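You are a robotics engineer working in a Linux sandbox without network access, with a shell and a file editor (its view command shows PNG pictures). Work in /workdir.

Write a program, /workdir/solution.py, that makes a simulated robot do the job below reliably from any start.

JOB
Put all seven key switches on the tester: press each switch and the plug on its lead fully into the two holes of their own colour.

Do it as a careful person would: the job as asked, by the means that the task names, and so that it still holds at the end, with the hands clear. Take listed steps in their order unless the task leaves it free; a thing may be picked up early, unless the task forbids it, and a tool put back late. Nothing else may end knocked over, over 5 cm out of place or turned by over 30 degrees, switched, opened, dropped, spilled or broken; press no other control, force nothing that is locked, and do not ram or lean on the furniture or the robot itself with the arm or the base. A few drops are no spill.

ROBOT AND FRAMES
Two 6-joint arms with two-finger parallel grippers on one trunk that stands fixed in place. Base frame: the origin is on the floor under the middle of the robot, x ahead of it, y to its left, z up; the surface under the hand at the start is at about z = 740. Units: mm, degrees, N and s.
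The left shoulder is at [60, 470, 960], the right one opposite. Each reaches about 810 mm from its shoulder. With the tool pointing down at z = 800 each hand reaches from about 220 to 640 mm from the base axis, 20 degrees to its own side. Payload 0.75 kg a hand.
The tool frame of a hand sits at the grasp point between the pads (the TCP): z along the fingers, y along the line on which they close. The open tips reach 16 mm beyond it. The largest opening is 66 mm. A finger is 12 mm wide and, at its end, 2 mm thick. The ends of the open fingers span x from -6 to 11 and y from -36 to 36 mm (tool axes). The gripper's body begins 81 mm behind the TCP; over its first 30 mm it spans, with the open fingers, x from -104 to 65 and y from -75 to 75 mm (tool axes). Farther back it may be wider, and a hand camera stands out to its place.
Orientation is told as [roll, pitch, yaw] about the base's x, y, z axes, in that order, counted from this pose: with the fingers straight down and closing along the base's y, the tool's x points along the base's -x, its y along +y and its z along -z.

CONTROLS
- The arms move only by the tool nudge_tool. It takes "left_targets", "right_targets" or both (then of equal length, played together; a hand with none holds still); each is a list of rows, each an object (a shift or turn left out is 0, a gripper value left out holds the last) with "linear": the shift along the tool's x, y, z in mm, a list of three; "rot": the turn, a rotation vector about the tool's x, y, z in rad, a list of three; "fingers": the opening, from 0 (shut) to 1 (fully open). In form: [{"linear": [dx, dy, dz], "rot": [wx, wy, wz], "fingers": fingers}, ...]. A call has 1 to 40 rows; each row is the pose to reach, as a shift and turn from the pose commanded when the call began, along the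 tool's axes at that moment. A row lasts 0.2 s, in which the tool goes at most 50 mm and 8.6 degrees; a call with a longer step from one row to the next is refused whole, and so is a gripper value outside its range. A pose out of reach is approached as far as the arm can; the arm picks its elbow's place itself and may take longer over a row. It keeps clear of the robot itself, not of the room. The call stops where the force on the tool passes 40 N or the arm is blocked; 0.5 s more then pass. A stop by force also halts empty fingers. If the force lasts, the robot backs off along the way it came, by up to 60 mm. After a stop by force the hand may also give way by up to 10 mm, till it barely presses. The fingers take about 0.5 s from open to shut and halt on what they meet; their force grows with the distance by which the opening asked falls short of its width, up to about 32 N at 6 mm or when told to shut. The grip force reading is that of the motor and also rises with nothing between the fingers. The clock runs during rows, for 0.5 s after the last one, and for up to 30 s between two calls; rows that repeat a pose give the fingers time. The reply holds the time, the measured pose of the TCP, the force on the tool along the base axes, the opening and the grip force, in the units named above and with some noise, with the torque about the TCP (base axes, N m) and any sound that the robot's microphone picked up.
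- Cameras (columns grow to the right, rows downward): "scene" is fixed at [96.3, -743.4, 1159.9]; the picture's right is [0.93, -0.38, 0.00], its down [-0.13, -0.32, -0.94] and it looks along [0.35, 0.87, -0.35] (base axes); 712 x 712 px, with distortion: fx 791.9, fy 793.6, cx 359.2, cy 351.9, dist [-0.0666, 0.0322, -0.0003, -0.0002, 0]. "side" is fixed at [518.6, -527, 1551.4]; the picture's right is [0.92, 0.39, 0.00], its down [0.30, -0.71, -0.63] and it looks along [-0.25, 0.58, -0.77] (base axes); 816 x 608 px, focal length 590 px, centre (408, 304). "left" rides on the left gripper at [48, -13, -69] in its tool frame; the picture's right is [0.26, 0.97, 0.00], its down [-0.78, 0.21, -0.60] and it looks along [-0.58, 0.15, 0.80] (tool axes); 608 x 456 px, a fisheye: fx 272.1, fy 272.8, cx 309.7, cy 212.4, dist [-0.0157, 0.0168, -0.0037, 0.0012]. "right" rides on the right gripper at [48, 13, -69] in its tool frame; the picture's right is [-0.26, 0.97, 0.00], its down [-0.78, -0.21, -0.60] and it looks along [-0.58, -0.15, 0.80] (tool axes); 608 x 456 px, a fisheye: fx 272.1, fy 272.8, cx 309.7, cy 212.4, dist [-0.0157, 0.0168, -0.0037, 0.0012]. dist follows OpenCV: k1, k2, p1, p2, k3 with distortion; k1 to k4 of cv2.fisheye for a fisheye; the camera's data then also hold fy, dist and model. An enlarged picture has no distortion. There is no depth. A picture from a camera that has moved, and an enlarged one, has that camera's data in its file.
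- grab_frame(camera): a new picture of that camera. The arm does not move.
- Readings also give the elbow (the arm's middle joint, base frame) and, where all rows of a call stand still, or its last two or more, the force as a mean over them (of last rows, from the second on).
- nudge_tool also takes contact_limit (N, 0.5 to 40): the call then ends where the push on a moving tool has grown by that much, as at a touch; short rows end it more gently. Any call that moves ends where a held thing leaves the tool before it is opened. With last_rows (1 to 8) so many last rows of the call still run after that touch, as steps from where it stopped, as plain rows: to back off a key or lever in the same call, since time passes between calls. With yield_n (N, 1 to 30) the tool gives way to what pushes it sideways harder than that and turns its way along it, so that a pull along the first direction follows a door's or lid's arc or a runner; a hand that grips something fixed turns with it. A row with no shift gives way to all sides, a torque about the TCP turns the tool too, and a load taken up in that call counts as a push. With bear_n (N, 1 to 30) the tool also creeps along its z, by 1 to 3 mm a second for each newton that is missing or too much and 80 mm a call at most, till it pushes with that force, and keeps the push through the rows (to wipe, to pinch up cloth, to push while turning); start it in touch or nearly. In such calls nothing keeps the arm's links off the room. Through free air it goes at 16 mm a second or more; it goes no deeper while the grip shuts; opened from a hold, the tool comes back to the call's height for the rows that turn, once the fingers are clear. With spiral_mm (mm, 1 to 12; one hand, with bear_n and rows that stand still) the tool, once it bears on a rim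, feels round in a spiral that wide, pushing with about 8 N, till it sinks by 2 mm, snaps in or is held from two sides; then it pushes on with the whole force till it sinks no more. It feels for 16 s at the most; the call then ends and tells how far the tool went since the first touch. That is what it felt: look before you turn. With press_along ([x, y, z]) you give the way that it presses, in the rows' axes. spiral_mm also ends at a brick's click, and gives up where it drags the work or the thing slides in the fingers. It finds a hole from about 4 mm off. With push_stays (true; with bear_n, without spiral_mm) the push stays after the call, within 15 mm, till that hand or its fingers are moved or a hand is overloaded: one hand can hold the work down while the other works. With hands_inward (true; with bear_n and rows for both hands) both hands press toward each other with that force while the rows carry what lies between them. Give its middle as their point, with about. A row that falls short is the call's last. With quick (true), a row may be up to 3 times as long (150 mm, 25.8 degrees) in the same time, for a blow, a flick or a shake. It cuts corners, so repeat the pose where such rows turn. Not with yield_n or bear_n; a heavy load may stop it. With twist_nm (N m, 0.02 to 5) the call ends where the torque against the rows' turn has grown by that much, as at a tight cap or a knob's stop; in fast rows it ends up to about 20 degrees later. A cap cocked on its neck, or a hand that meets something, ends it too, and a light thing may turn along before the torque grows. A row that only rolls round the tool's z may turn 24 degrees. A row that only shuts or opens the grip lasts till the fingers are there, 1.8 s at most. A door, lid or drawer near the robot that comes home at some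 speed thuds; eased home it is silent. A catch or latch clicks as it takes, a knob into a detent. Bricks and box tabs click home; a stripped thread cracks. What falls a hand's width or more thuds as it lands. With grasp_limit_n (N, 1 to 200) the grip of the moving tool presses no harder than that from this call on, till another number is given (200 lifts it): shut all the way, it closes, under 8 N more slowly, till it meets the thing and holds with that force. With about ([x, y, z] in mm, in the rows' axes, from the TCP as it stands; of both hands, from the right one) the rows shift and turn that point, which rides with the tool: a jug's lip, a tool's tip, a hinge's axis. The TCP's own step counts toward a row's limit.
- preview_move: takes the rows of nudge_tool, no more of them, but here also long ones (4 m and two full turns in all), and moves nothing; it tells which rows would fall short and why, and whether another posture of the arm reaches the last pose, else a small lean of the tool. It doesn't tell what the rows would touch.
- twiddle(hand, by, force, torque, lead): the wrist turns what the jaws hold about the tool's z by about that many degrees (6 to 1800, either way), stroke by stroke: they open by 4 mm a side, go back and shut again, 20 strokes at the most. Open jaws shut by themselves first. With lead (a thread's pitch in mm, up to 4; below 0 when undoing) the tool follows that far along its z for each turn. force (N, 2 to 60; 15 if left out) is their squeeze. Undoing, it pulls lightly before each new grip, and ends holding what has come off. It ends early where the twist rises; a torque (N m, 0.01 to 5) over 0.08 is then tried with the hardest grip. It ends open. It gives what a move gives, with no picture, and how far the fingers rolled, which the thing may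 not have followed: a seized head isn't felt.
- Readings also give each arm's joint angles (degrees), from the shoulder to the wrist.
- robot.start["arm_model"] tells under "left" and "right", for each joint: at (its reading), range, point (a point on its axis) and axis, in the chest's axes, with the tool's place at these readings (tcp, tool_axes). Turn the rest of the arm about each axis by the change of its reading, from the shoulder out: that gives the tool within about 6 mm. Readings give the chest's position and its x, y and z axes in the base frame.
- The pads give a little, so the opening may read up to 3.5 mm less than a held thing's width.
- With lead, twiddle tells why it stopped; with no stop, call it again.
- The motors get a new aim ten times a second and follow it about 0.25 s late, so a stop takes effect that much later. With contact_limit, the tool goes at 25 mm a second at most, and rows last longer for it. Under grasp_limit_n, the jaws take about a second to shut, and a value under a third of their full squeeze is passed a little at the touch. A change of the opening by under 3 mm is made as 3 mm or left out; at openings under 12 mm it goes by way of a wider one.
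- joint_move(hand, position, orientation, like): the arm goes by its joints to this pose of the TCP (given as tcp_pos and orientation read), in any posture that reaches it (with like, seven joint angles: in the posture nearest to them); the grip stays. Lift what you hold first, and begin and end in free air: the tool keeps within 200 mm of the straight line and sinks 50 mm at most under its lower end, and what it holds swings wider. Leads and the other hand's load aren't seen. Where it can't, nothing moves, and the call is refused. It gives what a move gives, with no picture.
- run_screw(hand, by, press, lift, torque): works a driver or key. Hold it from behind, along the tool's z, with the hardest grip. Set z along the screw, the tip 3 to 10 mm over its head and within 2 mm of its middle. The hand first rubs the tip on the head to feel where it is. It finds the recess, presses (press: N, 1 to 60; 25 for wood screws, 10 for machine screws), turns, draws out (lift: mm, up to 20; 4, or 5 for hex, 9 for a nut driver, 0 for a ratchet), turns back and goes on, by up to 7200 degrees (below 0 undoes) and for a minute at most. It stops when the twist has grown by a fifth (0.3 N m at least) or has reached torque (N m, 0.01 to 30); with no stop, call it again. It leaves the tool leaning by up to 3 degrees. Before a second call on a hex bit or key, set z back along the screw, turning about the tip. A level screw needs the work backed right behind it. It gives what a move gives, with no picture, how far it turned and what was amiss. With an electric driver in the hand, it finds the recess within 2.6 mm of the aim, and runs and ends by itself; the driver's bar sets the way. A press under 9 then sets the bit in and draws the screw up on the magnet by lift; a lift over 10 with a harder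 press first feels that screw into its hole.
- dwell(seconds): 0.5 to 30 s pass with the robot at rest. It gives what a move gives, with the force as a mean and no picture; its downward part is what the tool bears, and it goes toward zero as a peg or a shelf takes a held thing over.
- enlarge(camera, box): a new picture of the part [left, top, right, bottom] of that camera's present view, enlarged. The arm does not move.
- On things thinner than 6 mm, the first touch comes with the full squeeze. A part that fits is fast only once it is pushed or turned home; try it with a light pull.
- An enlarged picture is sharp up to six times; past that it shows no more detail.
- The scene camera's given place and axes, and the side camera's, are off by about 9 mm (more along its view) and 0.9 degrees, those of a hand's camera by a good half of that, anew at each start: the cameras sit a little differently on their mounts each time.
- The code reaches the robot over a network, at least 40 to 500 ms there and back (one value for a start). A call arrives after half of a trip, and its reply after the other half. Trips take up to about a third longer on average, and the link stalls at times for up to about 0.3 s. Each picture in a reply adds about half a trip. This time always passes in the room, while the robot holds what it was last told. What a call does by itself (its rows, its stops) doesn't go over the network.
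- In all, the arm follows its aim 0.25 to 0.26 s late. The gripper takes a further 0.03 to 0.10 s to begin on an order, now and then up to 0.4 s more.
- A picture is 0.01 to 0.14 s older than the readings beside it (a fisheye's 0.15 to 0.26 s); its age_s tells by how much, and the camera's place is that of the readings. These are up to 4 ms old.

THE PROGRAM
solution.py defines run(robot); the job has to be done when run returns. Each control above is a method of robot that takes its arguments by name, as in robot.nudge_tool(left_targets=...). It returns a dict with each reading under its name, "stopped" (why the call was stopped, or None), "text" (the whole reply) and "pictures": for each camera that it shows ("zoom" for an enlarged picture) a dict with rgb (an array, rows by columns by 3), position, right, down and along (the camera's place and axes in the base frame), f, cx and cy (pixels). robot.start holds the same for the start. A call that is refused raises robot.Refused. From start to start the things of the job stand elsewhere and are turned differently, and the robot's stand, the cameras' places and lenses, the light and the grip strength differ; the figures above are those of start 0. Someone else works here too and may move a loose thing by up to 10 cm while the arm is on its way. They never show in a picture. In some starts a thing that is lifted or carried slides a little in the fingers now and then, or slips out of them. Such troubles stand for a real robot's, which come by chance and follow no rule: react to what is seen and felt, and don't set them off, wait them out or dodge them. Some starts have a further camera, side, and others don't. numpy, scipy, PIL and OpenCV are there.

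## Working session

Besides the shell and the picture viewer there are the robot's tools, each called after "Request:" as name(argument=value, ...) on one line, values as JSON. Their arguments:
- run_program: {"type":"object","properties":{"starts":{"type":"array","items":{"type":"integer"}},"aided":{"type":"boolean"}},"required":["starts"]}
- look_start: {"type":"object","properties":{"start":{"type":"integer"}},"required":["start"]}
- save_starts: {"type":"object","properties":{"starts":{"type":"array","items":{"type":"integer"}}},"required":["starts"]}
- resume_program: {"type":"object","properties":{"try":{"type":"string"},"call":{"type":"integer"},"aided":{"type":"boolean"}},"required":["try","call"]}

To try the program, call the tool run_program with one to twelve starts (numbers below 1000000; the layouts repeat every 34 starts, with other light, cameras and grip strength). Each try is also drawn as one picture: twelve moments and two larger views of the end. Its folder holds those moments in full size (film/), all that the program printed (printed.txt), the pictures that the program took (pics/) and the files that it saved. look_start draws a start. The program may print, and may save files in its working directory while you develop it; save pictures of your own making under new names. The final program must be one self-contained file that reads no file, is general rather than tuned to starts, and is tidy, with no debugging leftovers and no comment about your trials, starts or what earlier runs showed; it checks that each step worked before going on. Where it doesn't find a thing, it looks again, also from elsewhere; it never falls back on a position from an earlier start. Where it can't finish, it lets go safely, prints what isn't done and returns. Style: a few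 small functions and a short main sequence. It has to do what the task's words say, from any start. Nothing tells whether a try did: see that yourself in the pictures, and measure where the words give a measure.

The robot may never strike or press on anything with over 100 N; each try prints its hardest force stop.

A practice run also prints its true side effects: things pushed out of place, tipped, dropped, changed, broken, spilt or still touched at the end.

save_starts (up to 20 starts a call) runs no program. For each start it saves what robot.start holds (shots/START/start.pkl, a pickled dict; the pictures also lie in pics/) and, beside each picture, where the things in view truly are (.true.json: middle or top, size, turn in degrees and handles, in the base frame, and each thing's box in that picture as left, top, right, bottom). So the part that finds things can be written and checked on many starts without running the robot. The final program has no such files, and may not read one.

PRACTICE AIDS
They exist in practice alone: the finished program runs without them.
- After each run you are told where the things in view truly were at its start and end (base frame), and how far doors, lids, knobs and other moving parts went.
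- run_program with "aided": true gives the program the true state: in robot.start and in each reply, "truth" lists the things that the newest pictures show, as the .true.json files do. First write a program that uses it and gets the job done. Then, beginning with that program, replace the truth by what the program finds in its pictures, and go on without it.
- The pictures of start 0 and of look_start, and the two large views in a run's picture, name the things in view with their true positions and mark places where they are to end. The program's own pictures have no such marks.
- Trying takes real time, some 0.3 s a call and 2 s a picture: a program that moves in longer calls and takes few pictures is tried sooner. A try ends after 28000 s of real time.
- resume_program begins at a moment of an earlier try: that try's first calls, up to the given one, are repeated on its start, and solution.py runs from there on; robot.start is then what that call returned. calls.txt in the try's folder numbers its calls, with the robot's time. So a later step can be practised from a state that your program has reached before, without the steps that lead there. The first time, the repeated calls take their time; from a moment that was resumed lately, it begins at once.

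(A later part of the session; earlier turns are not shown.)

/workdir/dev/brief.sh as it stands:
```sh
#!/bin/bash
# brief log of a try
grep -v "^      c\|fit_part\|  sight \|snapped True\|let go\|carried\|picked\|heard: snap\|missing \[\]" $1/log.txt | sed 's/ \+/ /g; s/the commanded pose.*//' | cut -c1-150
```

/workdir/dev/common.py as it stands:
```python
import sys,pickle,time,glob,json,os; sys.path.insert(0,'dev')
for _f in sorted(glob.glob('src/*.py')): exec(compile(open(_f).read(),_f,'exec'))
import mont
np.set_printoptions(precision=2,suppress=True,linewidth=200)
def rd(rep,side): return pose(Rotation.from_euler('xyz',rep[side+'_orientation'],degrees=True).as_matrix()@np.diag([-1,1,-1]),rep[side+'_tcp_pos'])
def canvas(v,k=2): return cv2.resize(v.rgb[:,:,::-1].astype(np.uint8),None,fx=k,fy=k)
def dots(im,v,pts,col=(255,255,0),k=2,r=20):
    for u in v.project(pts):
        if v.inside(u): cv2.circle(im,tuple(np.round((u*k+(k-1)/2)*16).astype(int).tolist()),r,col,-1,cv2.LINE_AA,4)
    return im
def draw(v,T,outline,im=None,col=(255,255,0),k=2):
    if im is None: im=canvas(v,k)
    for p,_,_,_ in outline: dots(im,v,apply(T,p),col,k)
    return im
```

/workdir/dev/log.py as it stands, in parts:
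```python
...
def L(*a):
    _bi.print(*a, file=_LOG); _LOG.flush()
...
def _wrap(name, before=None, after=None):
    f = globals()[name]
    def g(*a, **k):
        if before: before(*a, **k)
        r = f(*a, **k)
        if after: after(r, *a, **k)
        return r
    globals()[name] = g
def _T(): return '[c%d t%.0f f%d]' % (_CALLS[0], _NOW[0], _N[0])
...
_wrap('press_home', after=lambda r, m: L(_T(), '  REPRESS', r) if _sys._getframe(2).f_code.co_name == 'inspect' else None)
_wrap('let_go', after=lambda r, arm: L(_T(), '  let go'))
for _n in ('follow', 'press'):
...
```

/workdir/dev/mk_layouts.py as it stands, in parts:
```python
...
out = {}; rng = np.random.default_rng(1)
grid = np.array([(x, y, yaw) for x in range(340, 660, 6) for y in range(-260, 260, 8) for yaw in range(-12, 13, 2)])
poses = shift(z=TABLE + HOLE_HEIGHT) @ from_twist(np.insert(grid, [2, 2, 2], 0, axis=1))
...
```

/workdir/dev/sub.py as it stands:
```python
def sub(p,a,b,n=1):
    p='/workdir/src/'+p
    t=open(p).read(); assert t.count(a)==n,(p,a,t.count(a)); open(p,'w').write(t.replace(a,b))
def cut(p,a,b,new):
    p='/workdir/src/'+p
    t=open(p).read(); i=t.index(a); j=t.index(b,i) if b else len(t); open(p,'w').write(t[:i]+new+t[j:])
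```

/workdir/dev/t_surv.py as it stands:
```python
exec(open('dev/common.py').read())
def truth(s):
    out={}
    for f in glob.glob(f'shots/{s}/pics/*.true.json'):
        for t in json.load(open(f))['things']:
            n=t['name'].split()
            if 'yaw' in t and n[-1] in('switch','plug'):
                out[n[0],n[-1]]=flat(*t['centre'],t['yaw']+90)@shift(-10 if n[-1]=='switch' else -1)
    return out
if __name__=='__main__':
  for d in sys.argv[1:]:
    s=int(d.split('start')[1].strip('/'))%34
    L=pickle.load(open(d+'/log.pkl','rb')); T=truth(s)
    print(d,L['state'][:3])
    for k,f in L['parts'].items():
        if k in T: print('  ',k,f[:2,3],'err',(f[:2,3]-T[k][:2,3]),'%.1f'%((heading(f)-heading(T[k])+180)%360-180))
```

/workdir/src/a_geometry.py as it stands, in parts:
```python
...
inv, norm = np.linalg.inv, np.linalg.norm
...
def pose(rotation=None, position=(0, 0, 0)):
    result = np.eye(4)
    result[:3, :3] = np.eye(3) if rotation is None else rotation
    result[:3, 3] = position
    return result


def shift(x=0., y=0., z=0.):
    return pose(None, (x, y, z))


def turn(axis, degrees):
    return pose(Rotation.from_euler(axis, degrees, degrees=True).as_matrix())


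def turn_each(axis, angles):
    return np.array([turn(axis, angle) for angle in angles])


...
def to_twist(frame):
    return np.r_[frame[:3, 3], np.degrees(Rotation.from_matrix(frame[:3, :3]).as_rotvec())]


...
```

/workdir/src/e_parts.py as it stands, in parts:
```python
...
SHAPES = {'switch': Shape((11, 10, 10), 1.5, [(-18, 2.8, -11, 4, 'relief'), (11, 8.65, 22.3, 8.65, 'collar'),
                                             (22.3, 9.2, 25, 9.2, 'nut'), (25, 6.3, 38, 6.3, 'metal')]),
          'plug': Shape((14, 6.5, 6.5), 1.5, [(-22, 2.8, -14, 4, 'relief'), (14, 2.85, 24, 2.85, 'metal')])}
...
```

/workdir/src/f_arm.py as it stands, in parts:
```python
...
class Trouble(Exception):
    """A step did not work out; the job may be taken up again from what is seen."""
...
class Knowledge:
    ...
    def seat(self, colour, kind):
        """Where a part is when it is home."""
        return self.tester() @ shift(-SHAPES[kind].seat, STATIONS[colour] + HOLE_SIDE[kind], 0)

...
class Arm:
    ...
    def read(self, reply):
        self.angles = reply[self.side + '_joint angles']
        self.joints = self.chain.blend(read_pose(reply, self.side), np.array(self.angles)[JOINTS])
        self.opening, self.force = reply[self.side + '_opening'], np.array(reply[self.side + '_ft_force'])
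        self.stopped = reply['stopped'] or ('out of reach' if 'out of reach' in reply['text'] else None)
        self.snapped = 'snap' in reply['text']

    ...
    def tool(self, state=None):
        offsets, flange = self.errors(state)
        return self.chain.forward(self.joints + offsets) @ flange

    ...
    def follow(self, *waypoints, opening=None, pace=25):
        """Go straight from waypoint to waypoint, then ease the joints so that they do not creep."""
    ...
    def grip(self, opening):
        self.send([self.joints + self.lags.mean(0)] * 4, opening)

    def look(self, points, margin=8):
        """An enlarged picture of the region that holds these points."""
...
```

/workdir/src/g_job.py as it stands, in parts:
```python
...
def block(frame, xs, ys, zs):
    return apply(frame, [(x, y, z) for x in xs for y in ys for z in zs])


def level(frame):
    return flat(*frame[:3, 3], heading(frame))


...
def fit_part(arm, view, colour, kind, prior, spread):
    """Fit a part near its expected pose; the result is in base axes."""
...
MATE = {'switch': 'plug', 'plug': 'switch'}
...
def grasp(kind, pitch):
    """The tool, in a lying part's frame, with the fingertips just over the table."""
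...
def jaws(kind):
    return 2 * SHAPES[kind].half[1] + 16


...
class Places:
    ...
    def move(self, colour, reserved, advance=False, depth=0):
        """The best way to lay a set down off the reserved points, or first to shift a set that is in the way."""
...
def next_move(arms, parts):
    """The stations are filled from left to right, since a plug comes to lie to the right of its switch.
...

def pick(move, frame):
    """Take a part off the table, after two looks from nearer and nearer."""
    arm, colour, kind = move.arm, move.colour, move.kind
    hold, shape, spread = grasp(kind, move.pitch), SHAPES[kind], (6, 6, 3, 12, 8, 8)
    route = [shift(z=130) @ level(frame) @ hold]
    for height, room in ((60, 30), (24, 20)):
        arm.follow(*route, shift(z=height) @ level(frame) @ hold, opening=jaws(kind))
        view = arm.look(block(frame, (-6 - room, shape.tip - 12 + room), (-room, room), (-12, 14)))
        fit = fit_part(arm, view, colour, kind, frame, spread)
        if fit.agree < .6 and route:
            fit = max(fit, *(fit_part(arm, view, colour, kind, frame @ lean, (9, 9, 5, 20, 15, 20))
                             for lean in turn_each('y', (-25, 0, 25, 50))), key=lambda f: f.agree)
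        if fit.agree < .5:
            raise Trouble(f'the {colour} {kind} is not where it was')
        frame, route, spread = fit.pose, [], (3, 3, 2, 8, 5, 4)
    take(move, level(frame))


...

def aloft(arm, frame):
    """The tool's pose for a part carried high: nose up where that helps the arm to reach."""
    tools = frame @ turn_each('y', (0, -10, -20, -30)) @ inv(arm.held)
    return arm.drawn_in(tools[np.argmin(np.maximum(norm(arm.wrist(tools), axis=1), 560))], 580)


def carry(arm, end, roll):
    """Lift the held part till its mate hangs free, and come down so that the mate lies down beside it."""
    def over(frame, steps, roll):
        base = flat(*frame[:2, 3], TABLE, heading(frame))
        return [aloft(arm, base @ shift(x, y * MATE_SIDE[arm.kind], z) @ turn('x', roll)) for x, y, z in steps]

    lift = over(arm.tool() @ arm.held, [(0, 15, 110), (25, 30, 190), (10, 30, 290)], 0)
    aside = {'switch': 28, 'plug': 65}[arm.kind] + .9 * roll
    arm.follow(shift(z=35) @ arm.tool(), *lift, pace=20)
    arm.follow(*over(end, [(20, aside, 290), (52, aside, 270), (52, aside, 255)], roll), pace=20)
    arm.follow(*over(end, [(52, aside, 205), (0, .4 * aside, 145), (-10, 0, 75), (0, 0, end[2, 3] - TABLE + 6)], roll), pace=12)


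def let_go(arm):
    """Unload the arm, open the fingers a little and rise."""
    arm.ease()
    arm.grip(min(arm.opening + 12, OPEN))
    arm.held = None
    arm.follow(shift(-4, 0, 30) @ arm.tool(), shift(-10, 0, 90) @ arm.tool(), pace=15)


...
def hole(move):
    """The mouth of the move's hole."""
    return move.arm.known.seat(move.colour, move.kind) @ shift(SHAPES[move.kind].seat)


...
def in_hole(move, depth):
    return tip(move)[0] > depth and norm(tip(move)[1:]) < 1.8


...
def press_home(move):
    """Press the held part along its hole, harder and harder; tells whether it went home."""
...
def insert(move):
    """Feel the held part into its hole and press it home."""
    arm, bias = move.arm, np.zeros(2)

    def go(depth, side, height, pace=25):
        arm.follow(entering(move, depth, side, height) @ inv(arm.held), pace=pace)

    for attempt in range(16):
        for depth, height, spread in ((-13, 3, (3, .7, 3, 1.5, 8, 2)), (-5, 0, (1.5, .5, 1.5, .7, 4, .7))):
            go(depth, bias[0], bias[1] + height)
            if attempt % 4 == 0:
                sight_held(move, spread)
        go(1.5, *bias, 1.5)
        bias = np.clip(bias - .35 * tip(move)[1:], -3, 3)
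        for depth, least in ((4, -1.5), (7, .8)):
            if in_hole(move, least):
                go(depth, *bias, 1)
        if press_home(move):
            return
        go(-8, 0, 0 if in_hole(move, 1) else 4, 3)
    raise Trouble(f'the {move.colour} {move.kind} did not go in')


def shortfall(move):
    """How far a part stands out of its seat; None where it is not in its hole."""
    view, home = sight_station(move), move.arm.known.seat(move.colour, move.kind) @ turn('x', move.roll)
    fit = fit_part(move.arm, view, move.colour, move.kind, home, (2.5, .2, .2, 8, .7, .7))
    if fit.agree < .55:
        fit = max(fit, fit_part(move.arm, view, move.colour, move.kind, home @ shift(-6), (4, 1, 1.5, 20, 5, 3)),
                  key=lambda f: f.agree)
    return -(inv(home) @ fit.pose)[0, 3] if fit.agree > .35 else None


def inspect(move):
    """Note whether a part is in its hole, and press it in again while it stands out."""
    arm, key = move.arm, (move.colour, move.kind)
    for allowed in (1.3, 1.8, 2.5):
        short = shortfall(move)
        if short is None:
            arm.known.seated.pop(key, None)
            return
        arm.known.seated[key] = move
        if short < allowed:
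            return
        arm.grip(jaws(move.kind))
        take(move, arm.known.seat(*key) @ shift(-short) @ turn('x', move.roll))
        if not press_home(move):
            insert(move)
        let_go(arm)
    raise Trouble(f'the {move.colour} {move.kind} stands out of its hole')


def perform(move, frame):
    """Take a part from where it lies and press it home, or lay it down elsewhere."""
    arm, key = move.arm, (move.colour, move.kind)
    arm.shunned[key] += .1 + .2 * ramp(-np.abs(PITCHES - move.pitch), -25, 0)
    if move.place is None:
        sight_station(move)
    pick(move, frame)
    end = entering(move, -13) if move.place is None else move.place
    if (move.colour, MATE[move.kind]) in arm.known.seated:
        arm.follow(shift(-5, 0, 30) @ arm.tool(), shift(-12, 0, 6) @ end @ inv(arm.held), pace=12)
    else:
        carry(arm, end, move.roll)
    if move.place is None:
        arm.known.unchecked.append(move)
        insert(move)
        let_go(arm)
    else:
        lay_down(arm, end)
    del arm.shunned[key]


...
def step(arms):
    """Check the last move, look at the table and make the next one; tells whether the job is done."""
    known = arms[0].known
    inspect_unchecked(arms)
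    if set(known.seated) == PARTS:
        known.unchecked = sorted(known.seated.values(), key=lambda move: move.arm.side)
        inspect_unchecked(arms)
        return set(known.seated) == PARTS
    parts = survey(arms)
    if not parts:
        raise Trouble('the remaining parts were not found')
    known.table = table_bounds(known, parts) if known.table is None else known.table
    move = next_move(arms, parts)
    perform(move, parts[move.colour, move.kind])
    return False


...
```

```bash
cd /workdir; sed -i 's/range(340, 660, 6)/range(360, 620, 7)/' dev/mk_layouts.py; python3 dev/mk_layouts.py 2>&1 | tail -5; cat > dev/plan_all.sh <<'EOF'
export OMP_NUM_THREADS=1 OPENBLAS_NUM_THREADS=1
python3 dev/t_plan.py $1 "range(0,34,2)" > tmp/p0.txt 2>&1 & python3 dev/t_plan.py $1 "range(1,34,2)" > tmp/p1.txt 2>&1; wait
sort -n tmp/p0.txt tmp/p1.txt | sed 's/ \+/ /g'
EOF
echo; bash dev/plan_all.sh 0
```

```text
0 [521.  84.   6.] ; 1 [507. -47.   5.] [514 -52   6]; 2 [494.  -2.   2.] [514  -4   4]; 3 [514. 132.   2.] ; 4 [415. -16.   6.] [416  12   6]; 5 [428.  65.  -2.] [409  84  -2]; 6 [463.  13.  -2.] [458   4  -2]; 7 [ 485. -117.    4.] [ 486 -124    2]; 8 [515. -15.   0.] [528  -4   0]; 9 [536. -21.   3.] [584 -28   6]; 10 [ 479. -114.    3.] [ 472 -108    4]; 11 [509. 109.  -6.] [514 116 -10]; 12 [472. -44.  -2.] ; 13 [461. -40.   4.] [479 -28  -2]; 14 [511. -37.   1.] [514 -36   4]; 15 [405.   2.  -3.] [416 -28  -4]; 16 [514.  20.  -4.] ; 17 [451. -36.  -2.] ; 18 [468.  36.   7.] [479  12   0]; 19 [472. -44.  -4.] ; 20 [500.  76.  12.] ; 21 [563.  12.   4.] ; 22 [521. -36.   4.] ; 23 [430.  12.  -2.] ; 24 [493.  -4.  -2.] ; 25 [528.  -4.   2.] ; 26 [465.  44.   0.] ; 27 [521. -44.   2.] ; 28 [472. 140.  10.] ; 29 [507. -12.   2.] ; 30 [416.  -4. -10.] ; 31 [549.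 100.   0.] ; 32 [528. -36.   6.] ; 33 [507. 100.   2.] ; 
0 [521. 84. 6.] 14 0.74 ol R pl W yl G pr O B yl Y P 5s
1 [507. -47. 5.] 14 0.75 ol pl rr R W yr G O B Y pl P 6s
2 [494. -2. 2.] 14 0.88 ol rr R pl W G yr O B Y P 9s
3 [514. 132. 2.] 14 0.71 wl R ol W pl gr G O B Y pl P 7s
4 [415. -16. 6.] 14 0.95 ol yr rr R pr W G O B Y P 7s
5 [428. 65. -2.] 14 0.81 wl ol R pl W yr pl gr G pr O B Y P 6s
6 [463. 13. -2.] 14 0.59 wl ol R pl W yr gr G pr O B Y P 7s
7 [ 485. -117. 4.] 14 0.71 ol rr R pr W G yr ol O B Y P 7s
8 [515. -15. 0.] 14 0.92 ol R pl W yr G O B Y P 7s
9 [536. -21. 3.] 14 0.88 ol rr R pl W yl G O B Y P 8s
10 [ 479. -114. 3.] 14 0.64 ol rr R yr pr W G ol O B Y P 7s
11 [509. 109. -6.] 14 0.87 ol R W pl G yl O B Y pl P 6s
12 [472. -44. -2.] 14 0.7 ol rr R pl W pr G yr O B Y P 7s
13 [461. -40. 4.] 14 0.94 ol pl rr R W yr G O B Y pl P 8s
14 [511. -37. 1.] 14 0.7 ol rr R pl W yr G O B Y P 7s
15 [405. 2. -3.] 14 0.74 ol rr R pl W yr G O pl pr B Y P 6s
16 [514. 20. -4.] 14 0.71 ol R pl W yr gr G O B Y P 6s
17 [451. -36. -2.] 14 0.88 ol rr R pl W yr G O pr b!r B Y P 6s
18 [468. 36. 7.] 14 0.97 ol pl R yl W G O B Y pl P 6s
19 [472. -44. -4.] 14 1.01 ol R pl W yr G O B Y pl P 6s
20 [500. 76. 12.] 14 0.66 ol R pl W yl gr G O B Y P 9s
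21 [563. 12. 4.] 14 0.82 ol R pl W gr G O B Y P 12s
22 [521. -36. 4.] 14 0.78 ol yr pl rr R W pr G O B Y P 8s
23 [430. 12. -2.] 14 0.87 ol R yl pl W yr G O pl pr B Y P 8s
24 [493. -4. -2.] 14 0.99 ol rr R pl W yr G O B Y pl P 7s
25 [528. -4. 2.] 14 0.56 wl ol rr R pl W yr gr G O pr B Y P 8s
26 [465. 44. 0.] 14 0.71 wl ol rr R pl W gr G yr O B Y pl P 9s
27 [521. -44. 2.] 14 0.78 ol rr R W yr G O B Y pl P 8s
28 [472. 140. 10.] 14 0.87 ol R pl W yl G O B Y P 6s
29 [507. -12. 2.] 14 0.86 ol rr R pr W yr G O B Y P 7s
30 [416. -4. -10.] 14 0.92 ol rr R pl W yl G O pr B Y P 6s
31 [549. 100. 0.] 14 0.93 rr R W pl G yr O B Y P 8s
32 [528. -36. 6.] 14 0.84 ol rr R W G O B Y pl P 8s
33 [507. 100. 2.] 14 0.61 ol R W gr G O B Y pl P 8s
```

```bash
cd /workdir; for s in 1 2 3; do bash dev/plan_all.sh $s | awk '{n=NF; if ($0 !~ /\] 14 / || $0 ~ /!/ || NF>21 || $0 ~ /\] 14 1\./) print}'; done
```

```text
7 [ 486. -136. 4.] 14 1.17 ol pr rr R W G ol O B Y P 8s
28 [473. 124. 9.] 14 1.22 ol pl R W yl G O B Y pl P 7s
5 [427. 83. 0.] 14 1.05 wl ol R pl W gr G yr O B Y pl P 6s
8 [514. -30. -1.] 14 0.82 ol R pl W yr G O b!r B Y P 7s
16 [515. 40. -3.] 14 1.47 ol R pl W yr gr G O B Y P 8s
17 [448. -42. -3.] 14 0.81 ol rr R pl W yr G O pr b!r B Y P 7s
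6 [460. 7. -2.] 14 1.28 wl ol R pl W yr G pr O B Y P 6s
8 [519. -12. -1.] 14 1.0 ol R pl W yr G O B Y P 7s
17 [449. -42. -1.] 14 0.77 ol rr R pl W yr G O pr b!r B Y P 7s
```

```bash
cd /workdir; cat > tmp/e.py <<'EOF'
exec(open('/workdir/dev/sub.py').read())
cut('g_job.py', "def pick(move", "def aloft", '''def locate(move, frame):
    """Come down over a lying part and find its pose, in two looks from nearer and nearer."""
    arm, colour, kind = move.arm, move.colour, move.kind
    hold, shape, spread = grasp(kind, move.pitch), SHAPES[kind], (6, 6, 3, 12, 8, 8)
    route = [shift(z=130) @ level(frame) @ hold]
    for height, room in ((60, 30), (24, 20)):
        arm.follow(*route, shift(z=height) @ level(frame) @ hold, opening=jaws(kind))
        view = arm.look(block(frame, (-6 - room, shape.tip - 12 + room), (-room, room), (-12, 14)))
        fit = fit_part(arm, view, colour, kind, frame, spread)
        if fit.agree < .6 and route:
            fit = max(fit, *(fit_part(arm, view, colour, kind, frame @ lean, (9, 9, 5, 20, 15, 20))
                             for lean in turn_each('y', (-25, 0, 25, 50))), key=lambda f: f.agree)
        if fit.agree < .5:
            raise Trouble(f'the {colour} {kind} is not where it was')
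        frame, route, spread = fit.pose, [], (3, 3, 2, 8, 5, 4)
    return frame


def take(move, frame):
    """Come down on a part whose pose is known and shut the fingers; tells whether they hold it."""
    arm, hold = move.arm, grasp(move.kind, move.pitch)
    arm.follow(shift(z=5) @ frame @ hold)
    for _ in range(3):
        arm.follow(frame @ hold)
        if norm((arm.tool() - frame @ hold)[:3, 3]) < 1.5:
            break
    held = shift(*(inv(arm.tool()) @ frame)[:3, 3] * [1, 0, 1]) @ pose(inv(hold)[:3, :3])
    arm.grip(0)
    arm.kind, arm.held = move.kind, held
    return -4 < arm.opening - 2 * SHAPES[move.kind].half[1] < 1


def draw_aside(move, frame, mate):
    """Draw a part, by an end that is free, away from the mate on or against which it lies."""
    arm, spot = move.arm, level(frame @ shift({'switch': 19, 'plug': -3}[move.kind]))
    arm.follow(shift(z=30) @ spot @ grasp(move.kind, move.pitch), opening=jaws(move.kind))
    take(move, spot)
    away = shift(*-42 * np.sign((inv(spot) @ mate)[1, 3]) * spot[:3, 1])
    arm.follow(shift(z=12) @ arm.tool(), shift(z=12) @ away @ arm.tool(), shift(z=3) @ away @ arm.tool(), pace=8)
    let_go(arm)


def pick(move, parts):
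    """Take a part off the table, unless it has to be freed first."""
    frame, mate = locate(move, parts[move.colour, move.kind]), (move.colour, MATE[move.kind])
    if np.abs(frame[2, 1:3]).max() > np.cos(np.radians(18)):
        if take(move, level(frame)):
            return
        let_go(move.arm)
    draw_aside(move, frame, parts.get(mate, move.arm.known.seat(*mate)))
    raise Trouble(f'the {move.colour} {move.kind} did not lie free')


''')
sub('g_job.py', "def carry(arm, end, roll):", "def carry(arm, end, roll, aside):")
sub('g_job.py', "    aside = {'switch': 28, 'plug': 65}[arm.kind] + .9 * roll\n", "")
sub('g_job.py', "        carry(arm, end, move.roll)\n", "        carry(arm, end, move.roll, 28 + .9 * move.roll if move.place is None else {'switch': 44, 'plug': 65}[move.kind])\n")
sub('g_job.py', "def perform(move, frame):", "def perform(move, parts):")
sub('g_job.py', "    pick(move, frame)\n", "    pick(move, parts)\n")
sub('g_job.py', """    move = next_move(arms, parts)
    perform(move, parts[move.colour, move.kind])
""", """    perform(next_move(arms, parts), parts)
""")
sub('g_job.py', """        take(move, arm.known.seat(*key) @ shift(-short) @ turn('x', move.roll))
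        if not press_home(move):
            insert(move)
""", """        if take(move, arm.known.seat(*key) @ shift(-short) @ turn('x', move.roll)) and not press_home(move):
            insert(move)
""")
sub('g_job.py', """    return -(inv(home) @ fit.pose)[0, 3] if fit.agree > .35 else None
""", """    depth, *aside = (inv(hole(move)) @ fit.pose @ shift(SHAPES[move.kind].tip))[:3, 3]
    return -(inv(home) @ fit.pose)[0, 3] if fit.agree > .35 and depth > 0 and norm(aside) < 4 else None
""")
sub('g_job.py', """    arm, bias = move.arm, np.zeros(2)
""", """    arm, bias, jams = move.arm, np.zeros(2), 0
""")
sub('g_job.py', """        go(-8, 0, 0 if in_hole(move, 1) else 4, 3)
""", """        jams += norm(arm.force) > 28
        go(-8, 0, 0 if in_hole(move, 1) else 4, 3)
        if jams == 2:
            break
""")
EOF
python3 tmp/e.py; python3 - <<'EOF'
t=open('/workdir/dev/log.py').read()
t=t.replace("_wrap('let_go'","_wrap('locate', after=lambda r, m, f: L(_T(), '  located; tilt %.0f' % np.degrees(np.arccos(np.abs(r[2, 1:3]).max())), 'off', to_twist(inv(f) @ r)))\n_wrap('let_go'")
open('/workdir/dev/log.py','w').write(t)
EOF
sed -i 's/carried\\|picked/carried\\|picked\\|located/' dev/brief.sh
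cat > dev/drop.py <<'EOF'

# ================= practice only: drop the carried set at a random point of some moves
_DR = np.random.default_rng(); _carry = carry; _drops = [0]
def carry(arm, *a):
    if _drops[0] >= 4 or _DR.random() > .45: return _carry(arm, *a)
    _drops[0] += 1; left = [_DR.integers(1, 10)]; k = left[0]; follow = arm.follow
    def f(*w, **kw):
        if len(w) < left[0]:
            left[0] -= len(w); return follow(*w, **kw)
        follow(*w[:left[0]], **kw); z = (arm.tool() @ arm.held)[:3, 3]; arm.grip(45); arm.grip(0)
        L(_T(), 'DROP at waypoint', k, z); raise Trouble('dropped')
    arm.follow = f
    try: _carry(arm, *a)
    finally: del arm.follow
EOF
python3 dev/build.py dev/hooks.py dev/log.py dev/drop.py; rm -rf runs/026*/pics runs/027*/film
```

```text
(no output)
```

```bash
cd /workdir; grep -c "" solution.py; grep -n "def draw_aside\|def locate\|class Places\|practice only" solution.py; export OMP_NUM_THREADS=1; python3 dev/t_plan.py 0 "[17]" | tail -9; python3 dev/t_plan.py 2 "[16]" | awk '$6>0.8'; python3 dev/t_plan.py 3 "[6]" | awk '$6>0.8'; python3 dev/t_plan.py 1 "[28]" | awk '$6>0.8'
```

```text
1466
962:class Places:
1046:def locate(move, frame):
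1078:def draw_aside(move, frame, mate):
1454:# ================= practice only: drop the carried set at a random point of some moves
right purple switch p-10 cost 0.37 from [ 322. -133.] -26 ('to', array([ 323., -432.]), -40) 0.3s
right   blue   plug p0 cost 7.08 from [ 433. -429.] -31 ('to', array([ 303., -190.]), 0) 0.3s
right   blue switch p10 cost 0.00 from [ 305. -140.] -2 HOME r5 0.3s
right   blue   plug p15 cost 0.00 from [ 411. -166.] -25 HOME r5 0.0s
right yellow switch p5 cost 0.00 from [ 483. -494.] -16 HOME r0 0.2s
right yellow   plug p15 cost 0.07 from [ 401. -237.] -22 HOME r0 0.0s
right purple switch p35 cost 0.03 from [ 322. -429.] -45 HOME r-10 0.2s
right purple   plug p25 cost 0.54 from [ 409. -325.] -33 HOME r-5 0.0s
17 [451. -36.  -2.] 14 0.88 ol rr R pl W yr G O pr b!r B Y P 5s
 left    red   plug p25 cost 1.47 from [498. 255.] -52 HOME r10 0.0s
 left purple switch p-10 cost 1.27 from [373. 159.] 6 ('to', array([290., -45.]), 40) 0.5s
16 [515.  40.  -3.] 14 1.47 ol R pl W yr gr G O B Y P 5s
 left purple switch p30 cost 1.94 from [330. 154.] 3 ('to', array([319., -63.]), -20) 0.4s
 left  white   plug p30 cost 1.28 from [431. 148.] -44 HOME r5 0.0s
right  green switch p30 cost 0.92 from [ 301. -184.] -22 HOME r25 0.3s
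6 [460.   7.  -2.] 14 1.28 wl ol R pl W yr G pr O B Y P 4s
 left purple switch p-5 cost 2.65 from [302. 273.] 4 ('to', array([456., 560.]), -40) 0.5s
 left  white   plug p15 cost 1.22 from [423. 249.] -26 HOME r5 0.0s
 left yellow switch p10 cost 0.97 from [333. 479.] -2 HOME r-15 0.3s
28 [473. 124.   9.] 14 1.22 ol pl R W yl G O B Y pl P 4s
```

Request:
run_program(starts=[10,13,15,19,20,21])

```text
start 10: the program ran to its end; ended at 2601 s after 1396 calls; force stops 1, the hardest at 60 N; side effects: none; picture: runs/029_start10/film.png
truly, at the start (base frame, mm): red switch lead middle [315.0, -207.0, 744.0]; red key switch middle [360.0, -151.0, 750.0], turned -61.0 degrees; red test plug middle [387.0, -196.0, 746.0], turned -61.0 degrees; white switch lead middle [262.0, 277.0, 744.0]; white key switch middle [333.0, 288.0, 750.0], turned -104.0 degrees; white test plug middle [323.0, 237.0, 746.0], turned -104.0 degrees; green switch lead middle [359.0, -363.0, 744.0]; green key switch middle [419.0, -325.0, 750.0], turned -80.0 degrees; green test plug middle [430.0, -376.0, 746.0], turned -80.0 degrees; orange switch lead middle [359.0, 163.0, 744.0]; orange key switch middle [419.0, 201.0, 750.0], turned -80.0 degrees; orange test plug middle [430.0, 150.0, 746.0], turned -80.0 degrees; blue switch lead middle [280.0, -459.0, 744.0]; blue key switch middle [342.0, -425.0, 750.0], turned -83.0 degrees; blue test plug middle [350.0, -476.0, 746.0], turned -83.0 degrees; yellow switch lead middle [354.0, -14.0, 753.0]
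truly, at the end (base frame, mm): red switch lead middle [393.0, 131.0, 765.0]; red key switch middle [457.0, 155.0, 777.0], turned -88.0 degrees; red test plug middle [460.0, 115.0, 777.0], turned -87.0 degrees; white switch lead middle [396.0, 46.0, 766.0]; white key switch middle [460.0, 71.0, 777.0], turned -88.0 degrees; white test plug middle [464.0, 31.0, 777.0], turned -87.0 degrees; green switch lead middle [400.0, -36.0, 766.0]; green key switch middle [464.0, -13.0, 777.0], turned -88.0 degrees; green test plug middle [467.0, -53.0, 777.0], turned -87.0 degrees; orange switch lead middle [365.0, -107.0, 747.0]; orange key switch middle [427.0, -94.0, 751.0], turned -92.0 degrees; orange test plug middle [418.0, -171.0, 746.0], turned -134.0 degrees; blue switch lead middle [439.0, -238.0, 769.0]; blue key switch middle [458.0, -174.0, 755.0], turned 173.0 degrees; blue test plug middle [475.0, -221.0, 777.0], turned 92.0 degrees; yellow switch lead middle [411.0, -287.0, 771.0]
dropped
dropped
dropped
the green switch did not lie free
dropped
the blue plug did not lie free
the blue plug is not where it was
the right arm was stopped: stopped in row 2 (right hand): the force on the tool passed its limit at 60 N (the readings are from after the stop); the commanded pose is now the measured one
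the blue plug did not lie free
the purple switch did not lie free
the purple switch did not lie free
the purple switch did not lie free
there is no way to shift the blue set
there is no way to shift the blue set
there is no way to shift the blue set
there is no way to shift the blue set
there is no way to shift the blue set
there is no way to shift the blue set
there is no way to shift the blue set
there is no way to shift the blue set
there is no way to shift the blue set
there is no way to shift the blue set
there is no way to shift the blue set
there is no way to shift the blue set
there is no way to shift the blue set
there is no way to shift the blue set
there is no way to shift the blue set
there is no way to shift the blue set
there is no way to shift the blue set
there is no way to shift the blue set
Not done: blue switch, orange plug, orange switch

start 13: the program ran to its end; ended at 2866 s after 1339 calls; force stops 1, the hardest at 40 N; side effects: none; picture: runs/029_start13/film.png
truly, at the start (base frame, mm): red switch lead middle [247.0, -168.0, 744.0]; red key switch middle [296.0, -116.0, 750.0], turned -65.0 degrees; red test plug middle [319.0, -163.0, 746.0], turned -65.0 degrees; white switch lead middle [323.0, 370.0, 744.0]; white key switch middle [392.0, 351.0, 750.0], turned -127.0 degrees; white test plug middle [362.0, 308.0, 746.0], turned -127.0 degrees; green switch lead middle [242.0, -301.0, 744.0]; green key switch middle [282.0, -242.0, 750.0], turned -56.0 degrees; green test plug middle [312.0, -284.0, 746.0], turned -56.0 degrees; orange switch lead middle [253.0, 167.0, 745.0]; orange key switch middle [301.0, 221.0, 750.0], turned -65.0 degrees; orange test plug middle [325.0, 174.0, 747.0], turned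 -64.0 degrees; blue switch lead middle [354.0, -415.0, 744.0]; blue key switch middle [425.0, -415.0, 750.0], turned -112.0 degrees; blue test plug middle [408.0, -464.0, 746.0], turned -112.0 degrees; yellow switch lead middle [323.0, -49.0, 744.0]
truly, at the end (base frame, mm): red switch lead middle [377.0, 220.0, 766.0]; red key switch middle [428.0, 236.0, 776.0], turned -85.0 degrees; red test plug middle [434.0, 196.0, 777.0], turned -85.0 degrees; white switch lead middle [377.0, 130.0, 759.0]; white key switch middle [436.0, 152.0, 777.0], turned -107.0 degrees; white test plug middle [441.0, 112.0, 777.0], turned 93.0 degrees; green switch lead middle [380.0, 43.0, 766.0]; green key switch middle [443.0, 69.0, 777.0], turned -85.0 degrees; green test plug middle [448.0, 29.0, 777.0], turned -85.0 degrees; orange switch lead middle [388.0, -43.0, 765.0]; orange key switch middle [450.0, -15.0, 777.0], turned -85.0 degrees; orange test plug middle [455.0, -55.0, 777.0], turned -85.0 degrees; blue switch lead middle [395.0, -125.0, 766.0]; blue key switch middle [457.0, -99.0, 777.0], turned -85.0 degrees; blue test plug middle [463.0, -139.0, 777.0], turned -85.0 degrees; yellow switch lead middle [403.0, -209.0, 765.0]
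the purple switch did not lie free
dropped
dropped
the white switch is not where it was
the white switch is not where it was
the white switch is not where it was
the white switch did not lie free
the white switch did not lie free
the white switch did not lie free
the white switch did not lie free
the white switch did not lie free
the white switch did not lie free
the left arm was stopped: stopped in row 9 (left hand): the force on the tool passed its limit at 40 N (the readings are from after the stop); the commanded pose is now the measured one
dropped
the white plug did not lie free
the white plug did not lie free
the white plug did not lie free
dropped
the purple plug did not lie free

start 15: the program ran to its end; ended at 1399 s after 769 calls; force stops 1, the hardest at 41 N; side effects: ks purple lead a is still touched; ks purple lead a does not stay where it was left; picture: runs/029_start15/film.png
truly, at the start (base frame, mm): red switch lead middle [269.0, -144.0, 744.0]; red key switch middle [327.0, -103.0, 750.0], turned -77.0 degrees; red test plug middle [341.0, -153.0, 746.0], turned -77.0 degrees; white switch lead middle [292.0, 394.0, 744.0]; white key switch middle [363.0, 400.0, 750.0], turned -107.0 degrees; white test plug middle [349.0, 350.0, 746.0], turned -107.0 degrees; green switch lead middle [262.0, -231.0, 744.0]; green key switch middle [333.0, -218.0, 750.0], turned -102.0 degrees; green test plug middle [324.0, -269.0, 746.0], turned -102.0 degrees; orange switch lead middle [268.0, 207.0, 744.0]; orange key switch middle [337.0, 229.0, 750.0], turned -95.0 degrees; orange test plug middle [334.0, 177.0, 746.0], turned -95.0 degrees; blue switch lead middle [341.0, -483.0, 744.0]; blue key switch middle [388.0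, -429.0, 750.0], turned -63.0 degrees; blue test plug middle [413.0, -475.0, 746.0], turned -63.0 degrees; yellow switch lead middle [249.0, -43.0, 744.0]
truly, at the end (base frame, mm): red switch lead middle [348.0, 253.0, 765.0]; red key switch middle [413.0, 269.0, 777.0], turned -93.0 degrees; red test plug middle [413.0, 229.0, 777.0], turned -93.0 degrees; white switch lead middle [342.0, 167.0, 765.0]; white key switch middle [408.0, 185.0, 777.0], turned -94.0 degrees; white test plug middle [407.0, 145.0, 777.0], turned -93.0 degrees; green switch lead middle [337.0, 85.0, 766.0]; green key switch middle [403.0, 101.0, 777.0], turned -93.0 degrees; green test plug middle [403.0, 61.0, 777.0], turned -93.0 degrees; orange switch lead middle [329.0, 2.0, 753.0]; orange key switch middle [398.0, 17.0, 777.0], turned -94.0 degrees; orange test plug middle [390.0, -10.0, 747.0], turned -74.0 degrees; blue switch lead middle [316.0, -118.0, 765.0]; blue key switch middle [367.0, -124.0, 750.0], turned 116.0 degrees; blue test plug middle [392.0, -106.0, 777.0], turned 86.0 degrees; yellow switch lead middle [348.0, -183.0, 796.0]
dropped
dropped
dropped
dropped
the blue plug is not where it was
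the left arm was stopped: stopped in row 5 (left hand): the force on the tool passed its limit at 41 N (the readings are from after the stop); the commanded pose is now the measured one
the left arm was stopped: out of reach
it found no way there; nothing moved
it found no way there; nothing moved
it found no way there; nothing moved
it found no way there; nothing moved
it found no way there; nothing moved
it found no way there; nothing moved
it found no way there; nothing moved
it found no way there; nothing moved
it found no way there; nothing moved
it found no way there; nothing moved
it found no way there; nothing moved
it found no way there; nothing moved
it found no way there; nothing moved
it found no way there; nothing moved
it found no way there; nothing moved
it found no way there; nothing moved
it found no way there; nothing moved
it found no way there; nothing moved
it found no way there; nothing moved
it found no way there; nothing moved
it found no way there; nothing moved
it found no way there; nothing moved
it found no way there; nothing moved
it found no way there; nothing moved
it found no way there; nothing moved
it found no way there; nothing moved
it found no way there; nothing moved
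it found no way there; nothing moved
it found no way there; nothing moved
Not done: purple plug, purple switch

start 19: the program ran to its end; ended at 3497 s after 1692 calls; force stops 5, the hardest at 57 N; side effects: none; picture: runs/029_start19/film.png
truly, at the start (base frame, mm): red switch lead middle [262.0, -124.0, 744.0]; red key switch middle [333.0, -117.0, 750.0], turned -106.0 degrees; red test plug middle [320.0, -168.0, 746.0], turned -106.0 degrees; white switch lead middle [260.0, 295.0, 744.0]; white key switch middle [322.0, 330.0, 750.0], turned -83.0 degrees; white test plug middle [330.0, 279.0, 746.0], turned -83.0 degrees; green switch lead middle [247.0, -244.0, 744.0]; green key switch middle [312.0, -216.0, 750.0], turned -89.0 degrees; green test plug middle [315.0, -268.0, 746.0], turned -89.0 degrees; orange switch lead middle [259.0, 148.0, 744.0]; orange key switch middle [302.0, 205.0, 750.0], turned -59.0 degrees; orange test plug middle [330.0, 161.0, 746.0], turned -59.0 degrees; blue switch lead middle [388.0, -402.0, 744.0]; blue key switch middle [459.0, -409.0, 750.0], turned -118.0 degrees; blue test plug middle [437.0, -456.0, 746.0], turned -118.0 degrees; yellow switch lead middle [308.0, -11.0, 744.0]
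truly, at the end (base frame, mm): red switch lead middle [442.0, 259.0, 783.0]; red key switch middle [487.0, 237.0, 777.0], turned 83.0 degrees; red test plug middle [484.0, 208.0, 774.0], turned -28.0 degrees; white switch lead middle [408.0, 140.0, 765.0]; white key switch middle [475.0, 153.0, 776.0], turned -97.0 degrees; white test plug middle [472.0, 114.0, 777.0], turned -97.0 degrees; green switch lead middle [397.0, 60.0, 766.0]; green key switch middle [464.0, 71.0, 777.0], turned -98.0 degrees; green test plug middle [460.0, 31.0, 777.0], turned -98.0 degrees; orange switch lead middle [386.0, -25.0, 766.0]; orange key switch middle [453.0, -13.0, 777.0], turned -98.0 degrees; orange test plug middle [449.0, -53.0, 777.0], turned -97.0 degrees; blue switch lead middle [375.0, -108.0, 766.0]; blue key switch middle [442.0, -96.0, 777.0], turned -98.0 degrees; blue test plug middle [438.0, -136.0, 777.0], turned -97.0 degrees; yellow switch lead middle [364.0, -191.0, 765.0]
dropped
dropped
dropped
dropped
the left arm was stopped: stopped in row 3 (left hand): the force on the tool passed its limit at 55 N (the readings are from after the stop); the commanded pose is now the measured one
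the left arm was stopped: stopped in row 3 (left hand): the force on the tool passed its limit at 48 N (the readings are from after the stop); the commanded pose is now the measured one
the red plug is not where it was
the red plug is not where it was
the left arm was stopped: out of reach
the left arm was stopped: out of reach
the red plug is not where it was
the red plug is not where it was
the red plug is not where it was
the left arm was stopped: out of reach
the red plug is not where it was
the left arm was stopped: stopped in row 4 (left hand): the force on the tool passed its limit at 40 N (the readings are from after the stop); the commanded pose is now the measured one
the red plug is not where it was
the red plug is not where it was
the red plug is not where it was
the left arm was stopped: stopped in row 4 (left hand): the force on the tool passed its limit at 57 N (the readings are from after the stop); the commanded pose is now the measured one
the left arm was stopped: stopped in row 2 (left hand): the force on the tool passed its limit at 54 N (the readings are from after the stop); the commanded pose is now the measured one
the red plug is not where it was
the red plug is not where it was
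the left arm was stopped: out of reach
the left arm was stopped: out of reach
the red plug is not where it was
the red plug is not where it was
the left arm was stopped: out of reach
the left arm was stopped: out of reach
the left arm was stopped: out of reach
Not done: red plug

start 20: the program ran to its end; ended at 1528 s after 775 calls; force stops 0; side effects: none; picture: runs/029_start20/film.png
truly, at the start (base frame, mm): red switch lead middle [285.0, -14.0, 744.0]; red key switch middle [356.0, -13.0, 750.0], turned -111.0 degrees; red test plug middle [339.0, -62.0, 746.0], turned -111.0 degrees; white switch lead middle [354.0, 408.0, 744.0]; white key switch middle [399.0, 464.0, 750.0], turned -61.0 degrees; white test plug middle [426.0, 419.0, 746.0], turned -61.0 degrees; green switch lead middle [351.0, -130.0, 744.0]; green key switch middle [414.0, -97.0, 750.0], turned -84.0 degrees; green test plug middle [421.0, -149.0, 746.0], turned -84.0 degrees; orange switch lead middle [316.0, 317.0, 744.0]; orange key switch middle [387.0, 313.0, 750.0], turned -116.0 degrees; orange test plug middle [366.0, 265.0, 746.0], turned -116.0 degrees; blue switch lead middle [350.0, -287.0, 744.0]; blue key switch middle [404.0, -240.0, 750.0], turned -71.0 degrees; blue test plug middle [423.0, -288.0, 746.0], turned -71.0 degrees; yellow switch lead middle [331.0, 62.0, 744.0]
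truly, at the end (base frame, mm): red switch lead middle [405.0, 323.0, 766.0]; red key switch middle [467.0, 350.0, 777.0], turned -84.0 degrees; red test plug middle [473.0, 310.0, 777.0], turned -84.0 degrees; white switch lead middle [415.0, 239.0, 774.0]; white key switch middle [475.0, 266.0, 777.0], turned -56.0 degrees; white test plug middle [482.0, 227.0, 777.0], turned 84.0 degrees; green switch lead middle [423.0, 155.0, 765.0]; green key switch middle [485.0, 183.0, 777.0], turned -84.0 degrees; green test plug middle [491.0, 143.0, 777.0], turned -84.0 degrees; orange switch lead middle [433.0, 66.0, 768.0]; orange key switch middle [493.0, 99.0, 777.0], turned -139.0 degrees; orange test plug middle [499.0, 60.0, 777.0], turned -84.0 degrees; blue switch lead middle [440.0, -10.0, 766.0]; blue key switch middle [502.0, 16.0, 777.0], turned -84.0 degrees; blue test plug middle [508.0, -24.0, 777.0], turned -84.0 degrees; yellow switch lead middle [448.0, -95.0, 764.0]
dropped
dropped
dropped
dropped

start 21: the program ran to its end; ended at 1834 s after 835 calls; force stops 0; side effects: none; picture: runs/029_start21/film.png
truly, at the start (base frame, mm): red switch lead middle [272.0, -78.0, 744.0]; red key switch middle [330.0, -37.0, 750.0], turned -77.0 degrees; red test plug middle [343.0, -87.0, 746.0], turned -77.0 degrees; white switch lead middle [429.0, 431.0, 744.0]; white key switch middle [499.0, 415.0, 750.0], turned -125.0 degrees; white test plug middle [471.0, 371.0, 746.0], turned -125.0 degrees; green switch lead middle [340.0, -242.0, 744.0]; green key switch middle [386.0, -187.0, 750.0], turned -62.0 degrees; green test plug middle [412.0, -232.0, 746.0], turned -62.0 degrees; orange switch lead middle [314.0, 246.0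, 744.0]; orange key switch middle [385.0, 244.0, 750.0], turned -114.0 degrees; orange test plug middle [366.0, 196.0, 746.0], turned -114.0 degrees; blue switch lead middle [424.0, -376.0, 744.0]; blue key switch middle [491.0, -351.0, 750.0], turned -92.0 degrees; blue test plug middle [491.0, -403.0, 746.0], turned -92.0 degrees; yellow switch lead middle [336.0, -6.0, 744.0]
truly, at the end (base frame, mm): red switch lead middle [419.0, 264.0, 766.0]; red key switch middle [483.0, 290.0, 777.0], turned -86.0 degrees; red test plug middle [487.0, 250.0, 777.0], turned -86.0 degrees; white switch lead middle [425.0, 180.0, 766.0]; white key switch middle [488.0, 206.0, 777.0], turned -86.0 degrees; white test plug middle [493.0, 166.0, 777.0], turned -86.0 degrees; green switch lead middle [431.0, 96.0, 765.0]; green key switch middle [494.0, 122.0, 777.0], turned -86.0 degrees; green test plug middle [498.0, 82.0, 777.0], turned -86.0 degrees; orange switch lead middle [467.0, 9.0, 810.0]; orange key switch middle [498.0, 38.0, 777.0], turned -87.0 degrees; orange test plug middle [504.0, -2.0, 777.0], turned -15.0 degrees; blue switch lead middle [442.0, -69.0, 766.0]; blue key switch middle [505.0, -46.0, 777.0], turned -86.0 degrees; blue test plug middle [509.0, -86.0, 777.0], turned -86.0 degrees; yellow switch lead middle [450.0, -140.0, 765.0]
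dropped
dropped
the red switch did not lie free
dropped
dropped
the yellow plug is not where it was
the yellow plug is not where it was
the yellow plug is not where it was
```

```bash
cd /workdir && ls && ls runs | tail -20 && wc -l src/*.py && cat dev/stat.sh dev/brief.sh dev/seg.sh && df -h . | tail -1
```

```text
dev
pics
runs
shots
solution.py
src
start0
tmp
026_start6
026_start7
027_start5
027_start6
027_start8
027_start9
028_start10
028_start11
028_start13
028_start14
028_start15
028_start16
028_start18
028_start5
029_start10
029_start13
029_start15
029_start19
029_start20
029_start21
   81 src/a_geometry.py
  153 src/b_vision.py
   56 src/c_fingers.py
   65 src/d_tester.py
  132 src/e_parts.py
  277 src/f_arm.py
  571 src/g_job.py
 1335 total
#!/bin/bash
# one short report per try
for d in "$@"; do
  echo "== $d moves $(grep -c MOVE $d/log.txt) $(grep END $d/log.txt) surprises $(grep -c surprise $d/log.txt) nosnap $(grep -c 'snapped False' $d/log.txt) repress $(grep -c REPRESS $d/log.txt) missing $(grep survey $d/log.txt | grep -vc 'missing \[\]') maxshort $(grep shortfall $d/log.txt | awk '{print $NF}' | sort -g | sed -n '1p;$p' | tr '\n' ' ')"
  grep "PRINT\|Error\|DROP" $d/log.txt | cut -c1-130 | uniq -c | head -${N:-6}
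done
#!/bin/bash
# brief log of a try
grep -v "^      c\|fit_part\|  sight \|snapped True\|let go\|carried\|picked\|located\|heard: snap\|missing \[\]" $1/log.txt | sed 's/ \+/ /g; s/the commanded pose.*//' | cut -c1-150
#!/bin/bash
# seg.sh dir pattern [n]: the log of the n-th move matching the pattern
awk -v pat="$2" -v n="${3:-1}" '/MOVE/{on=($0 ~ pat) && (++k==n)} on{print}' $1/log.txt | sed 's/ \+/ /g; s/\[ /[/g; s/the commanded pose.*//' | cut -c1-140
/dev/vda        252G  4.5G   77G   6% /
```

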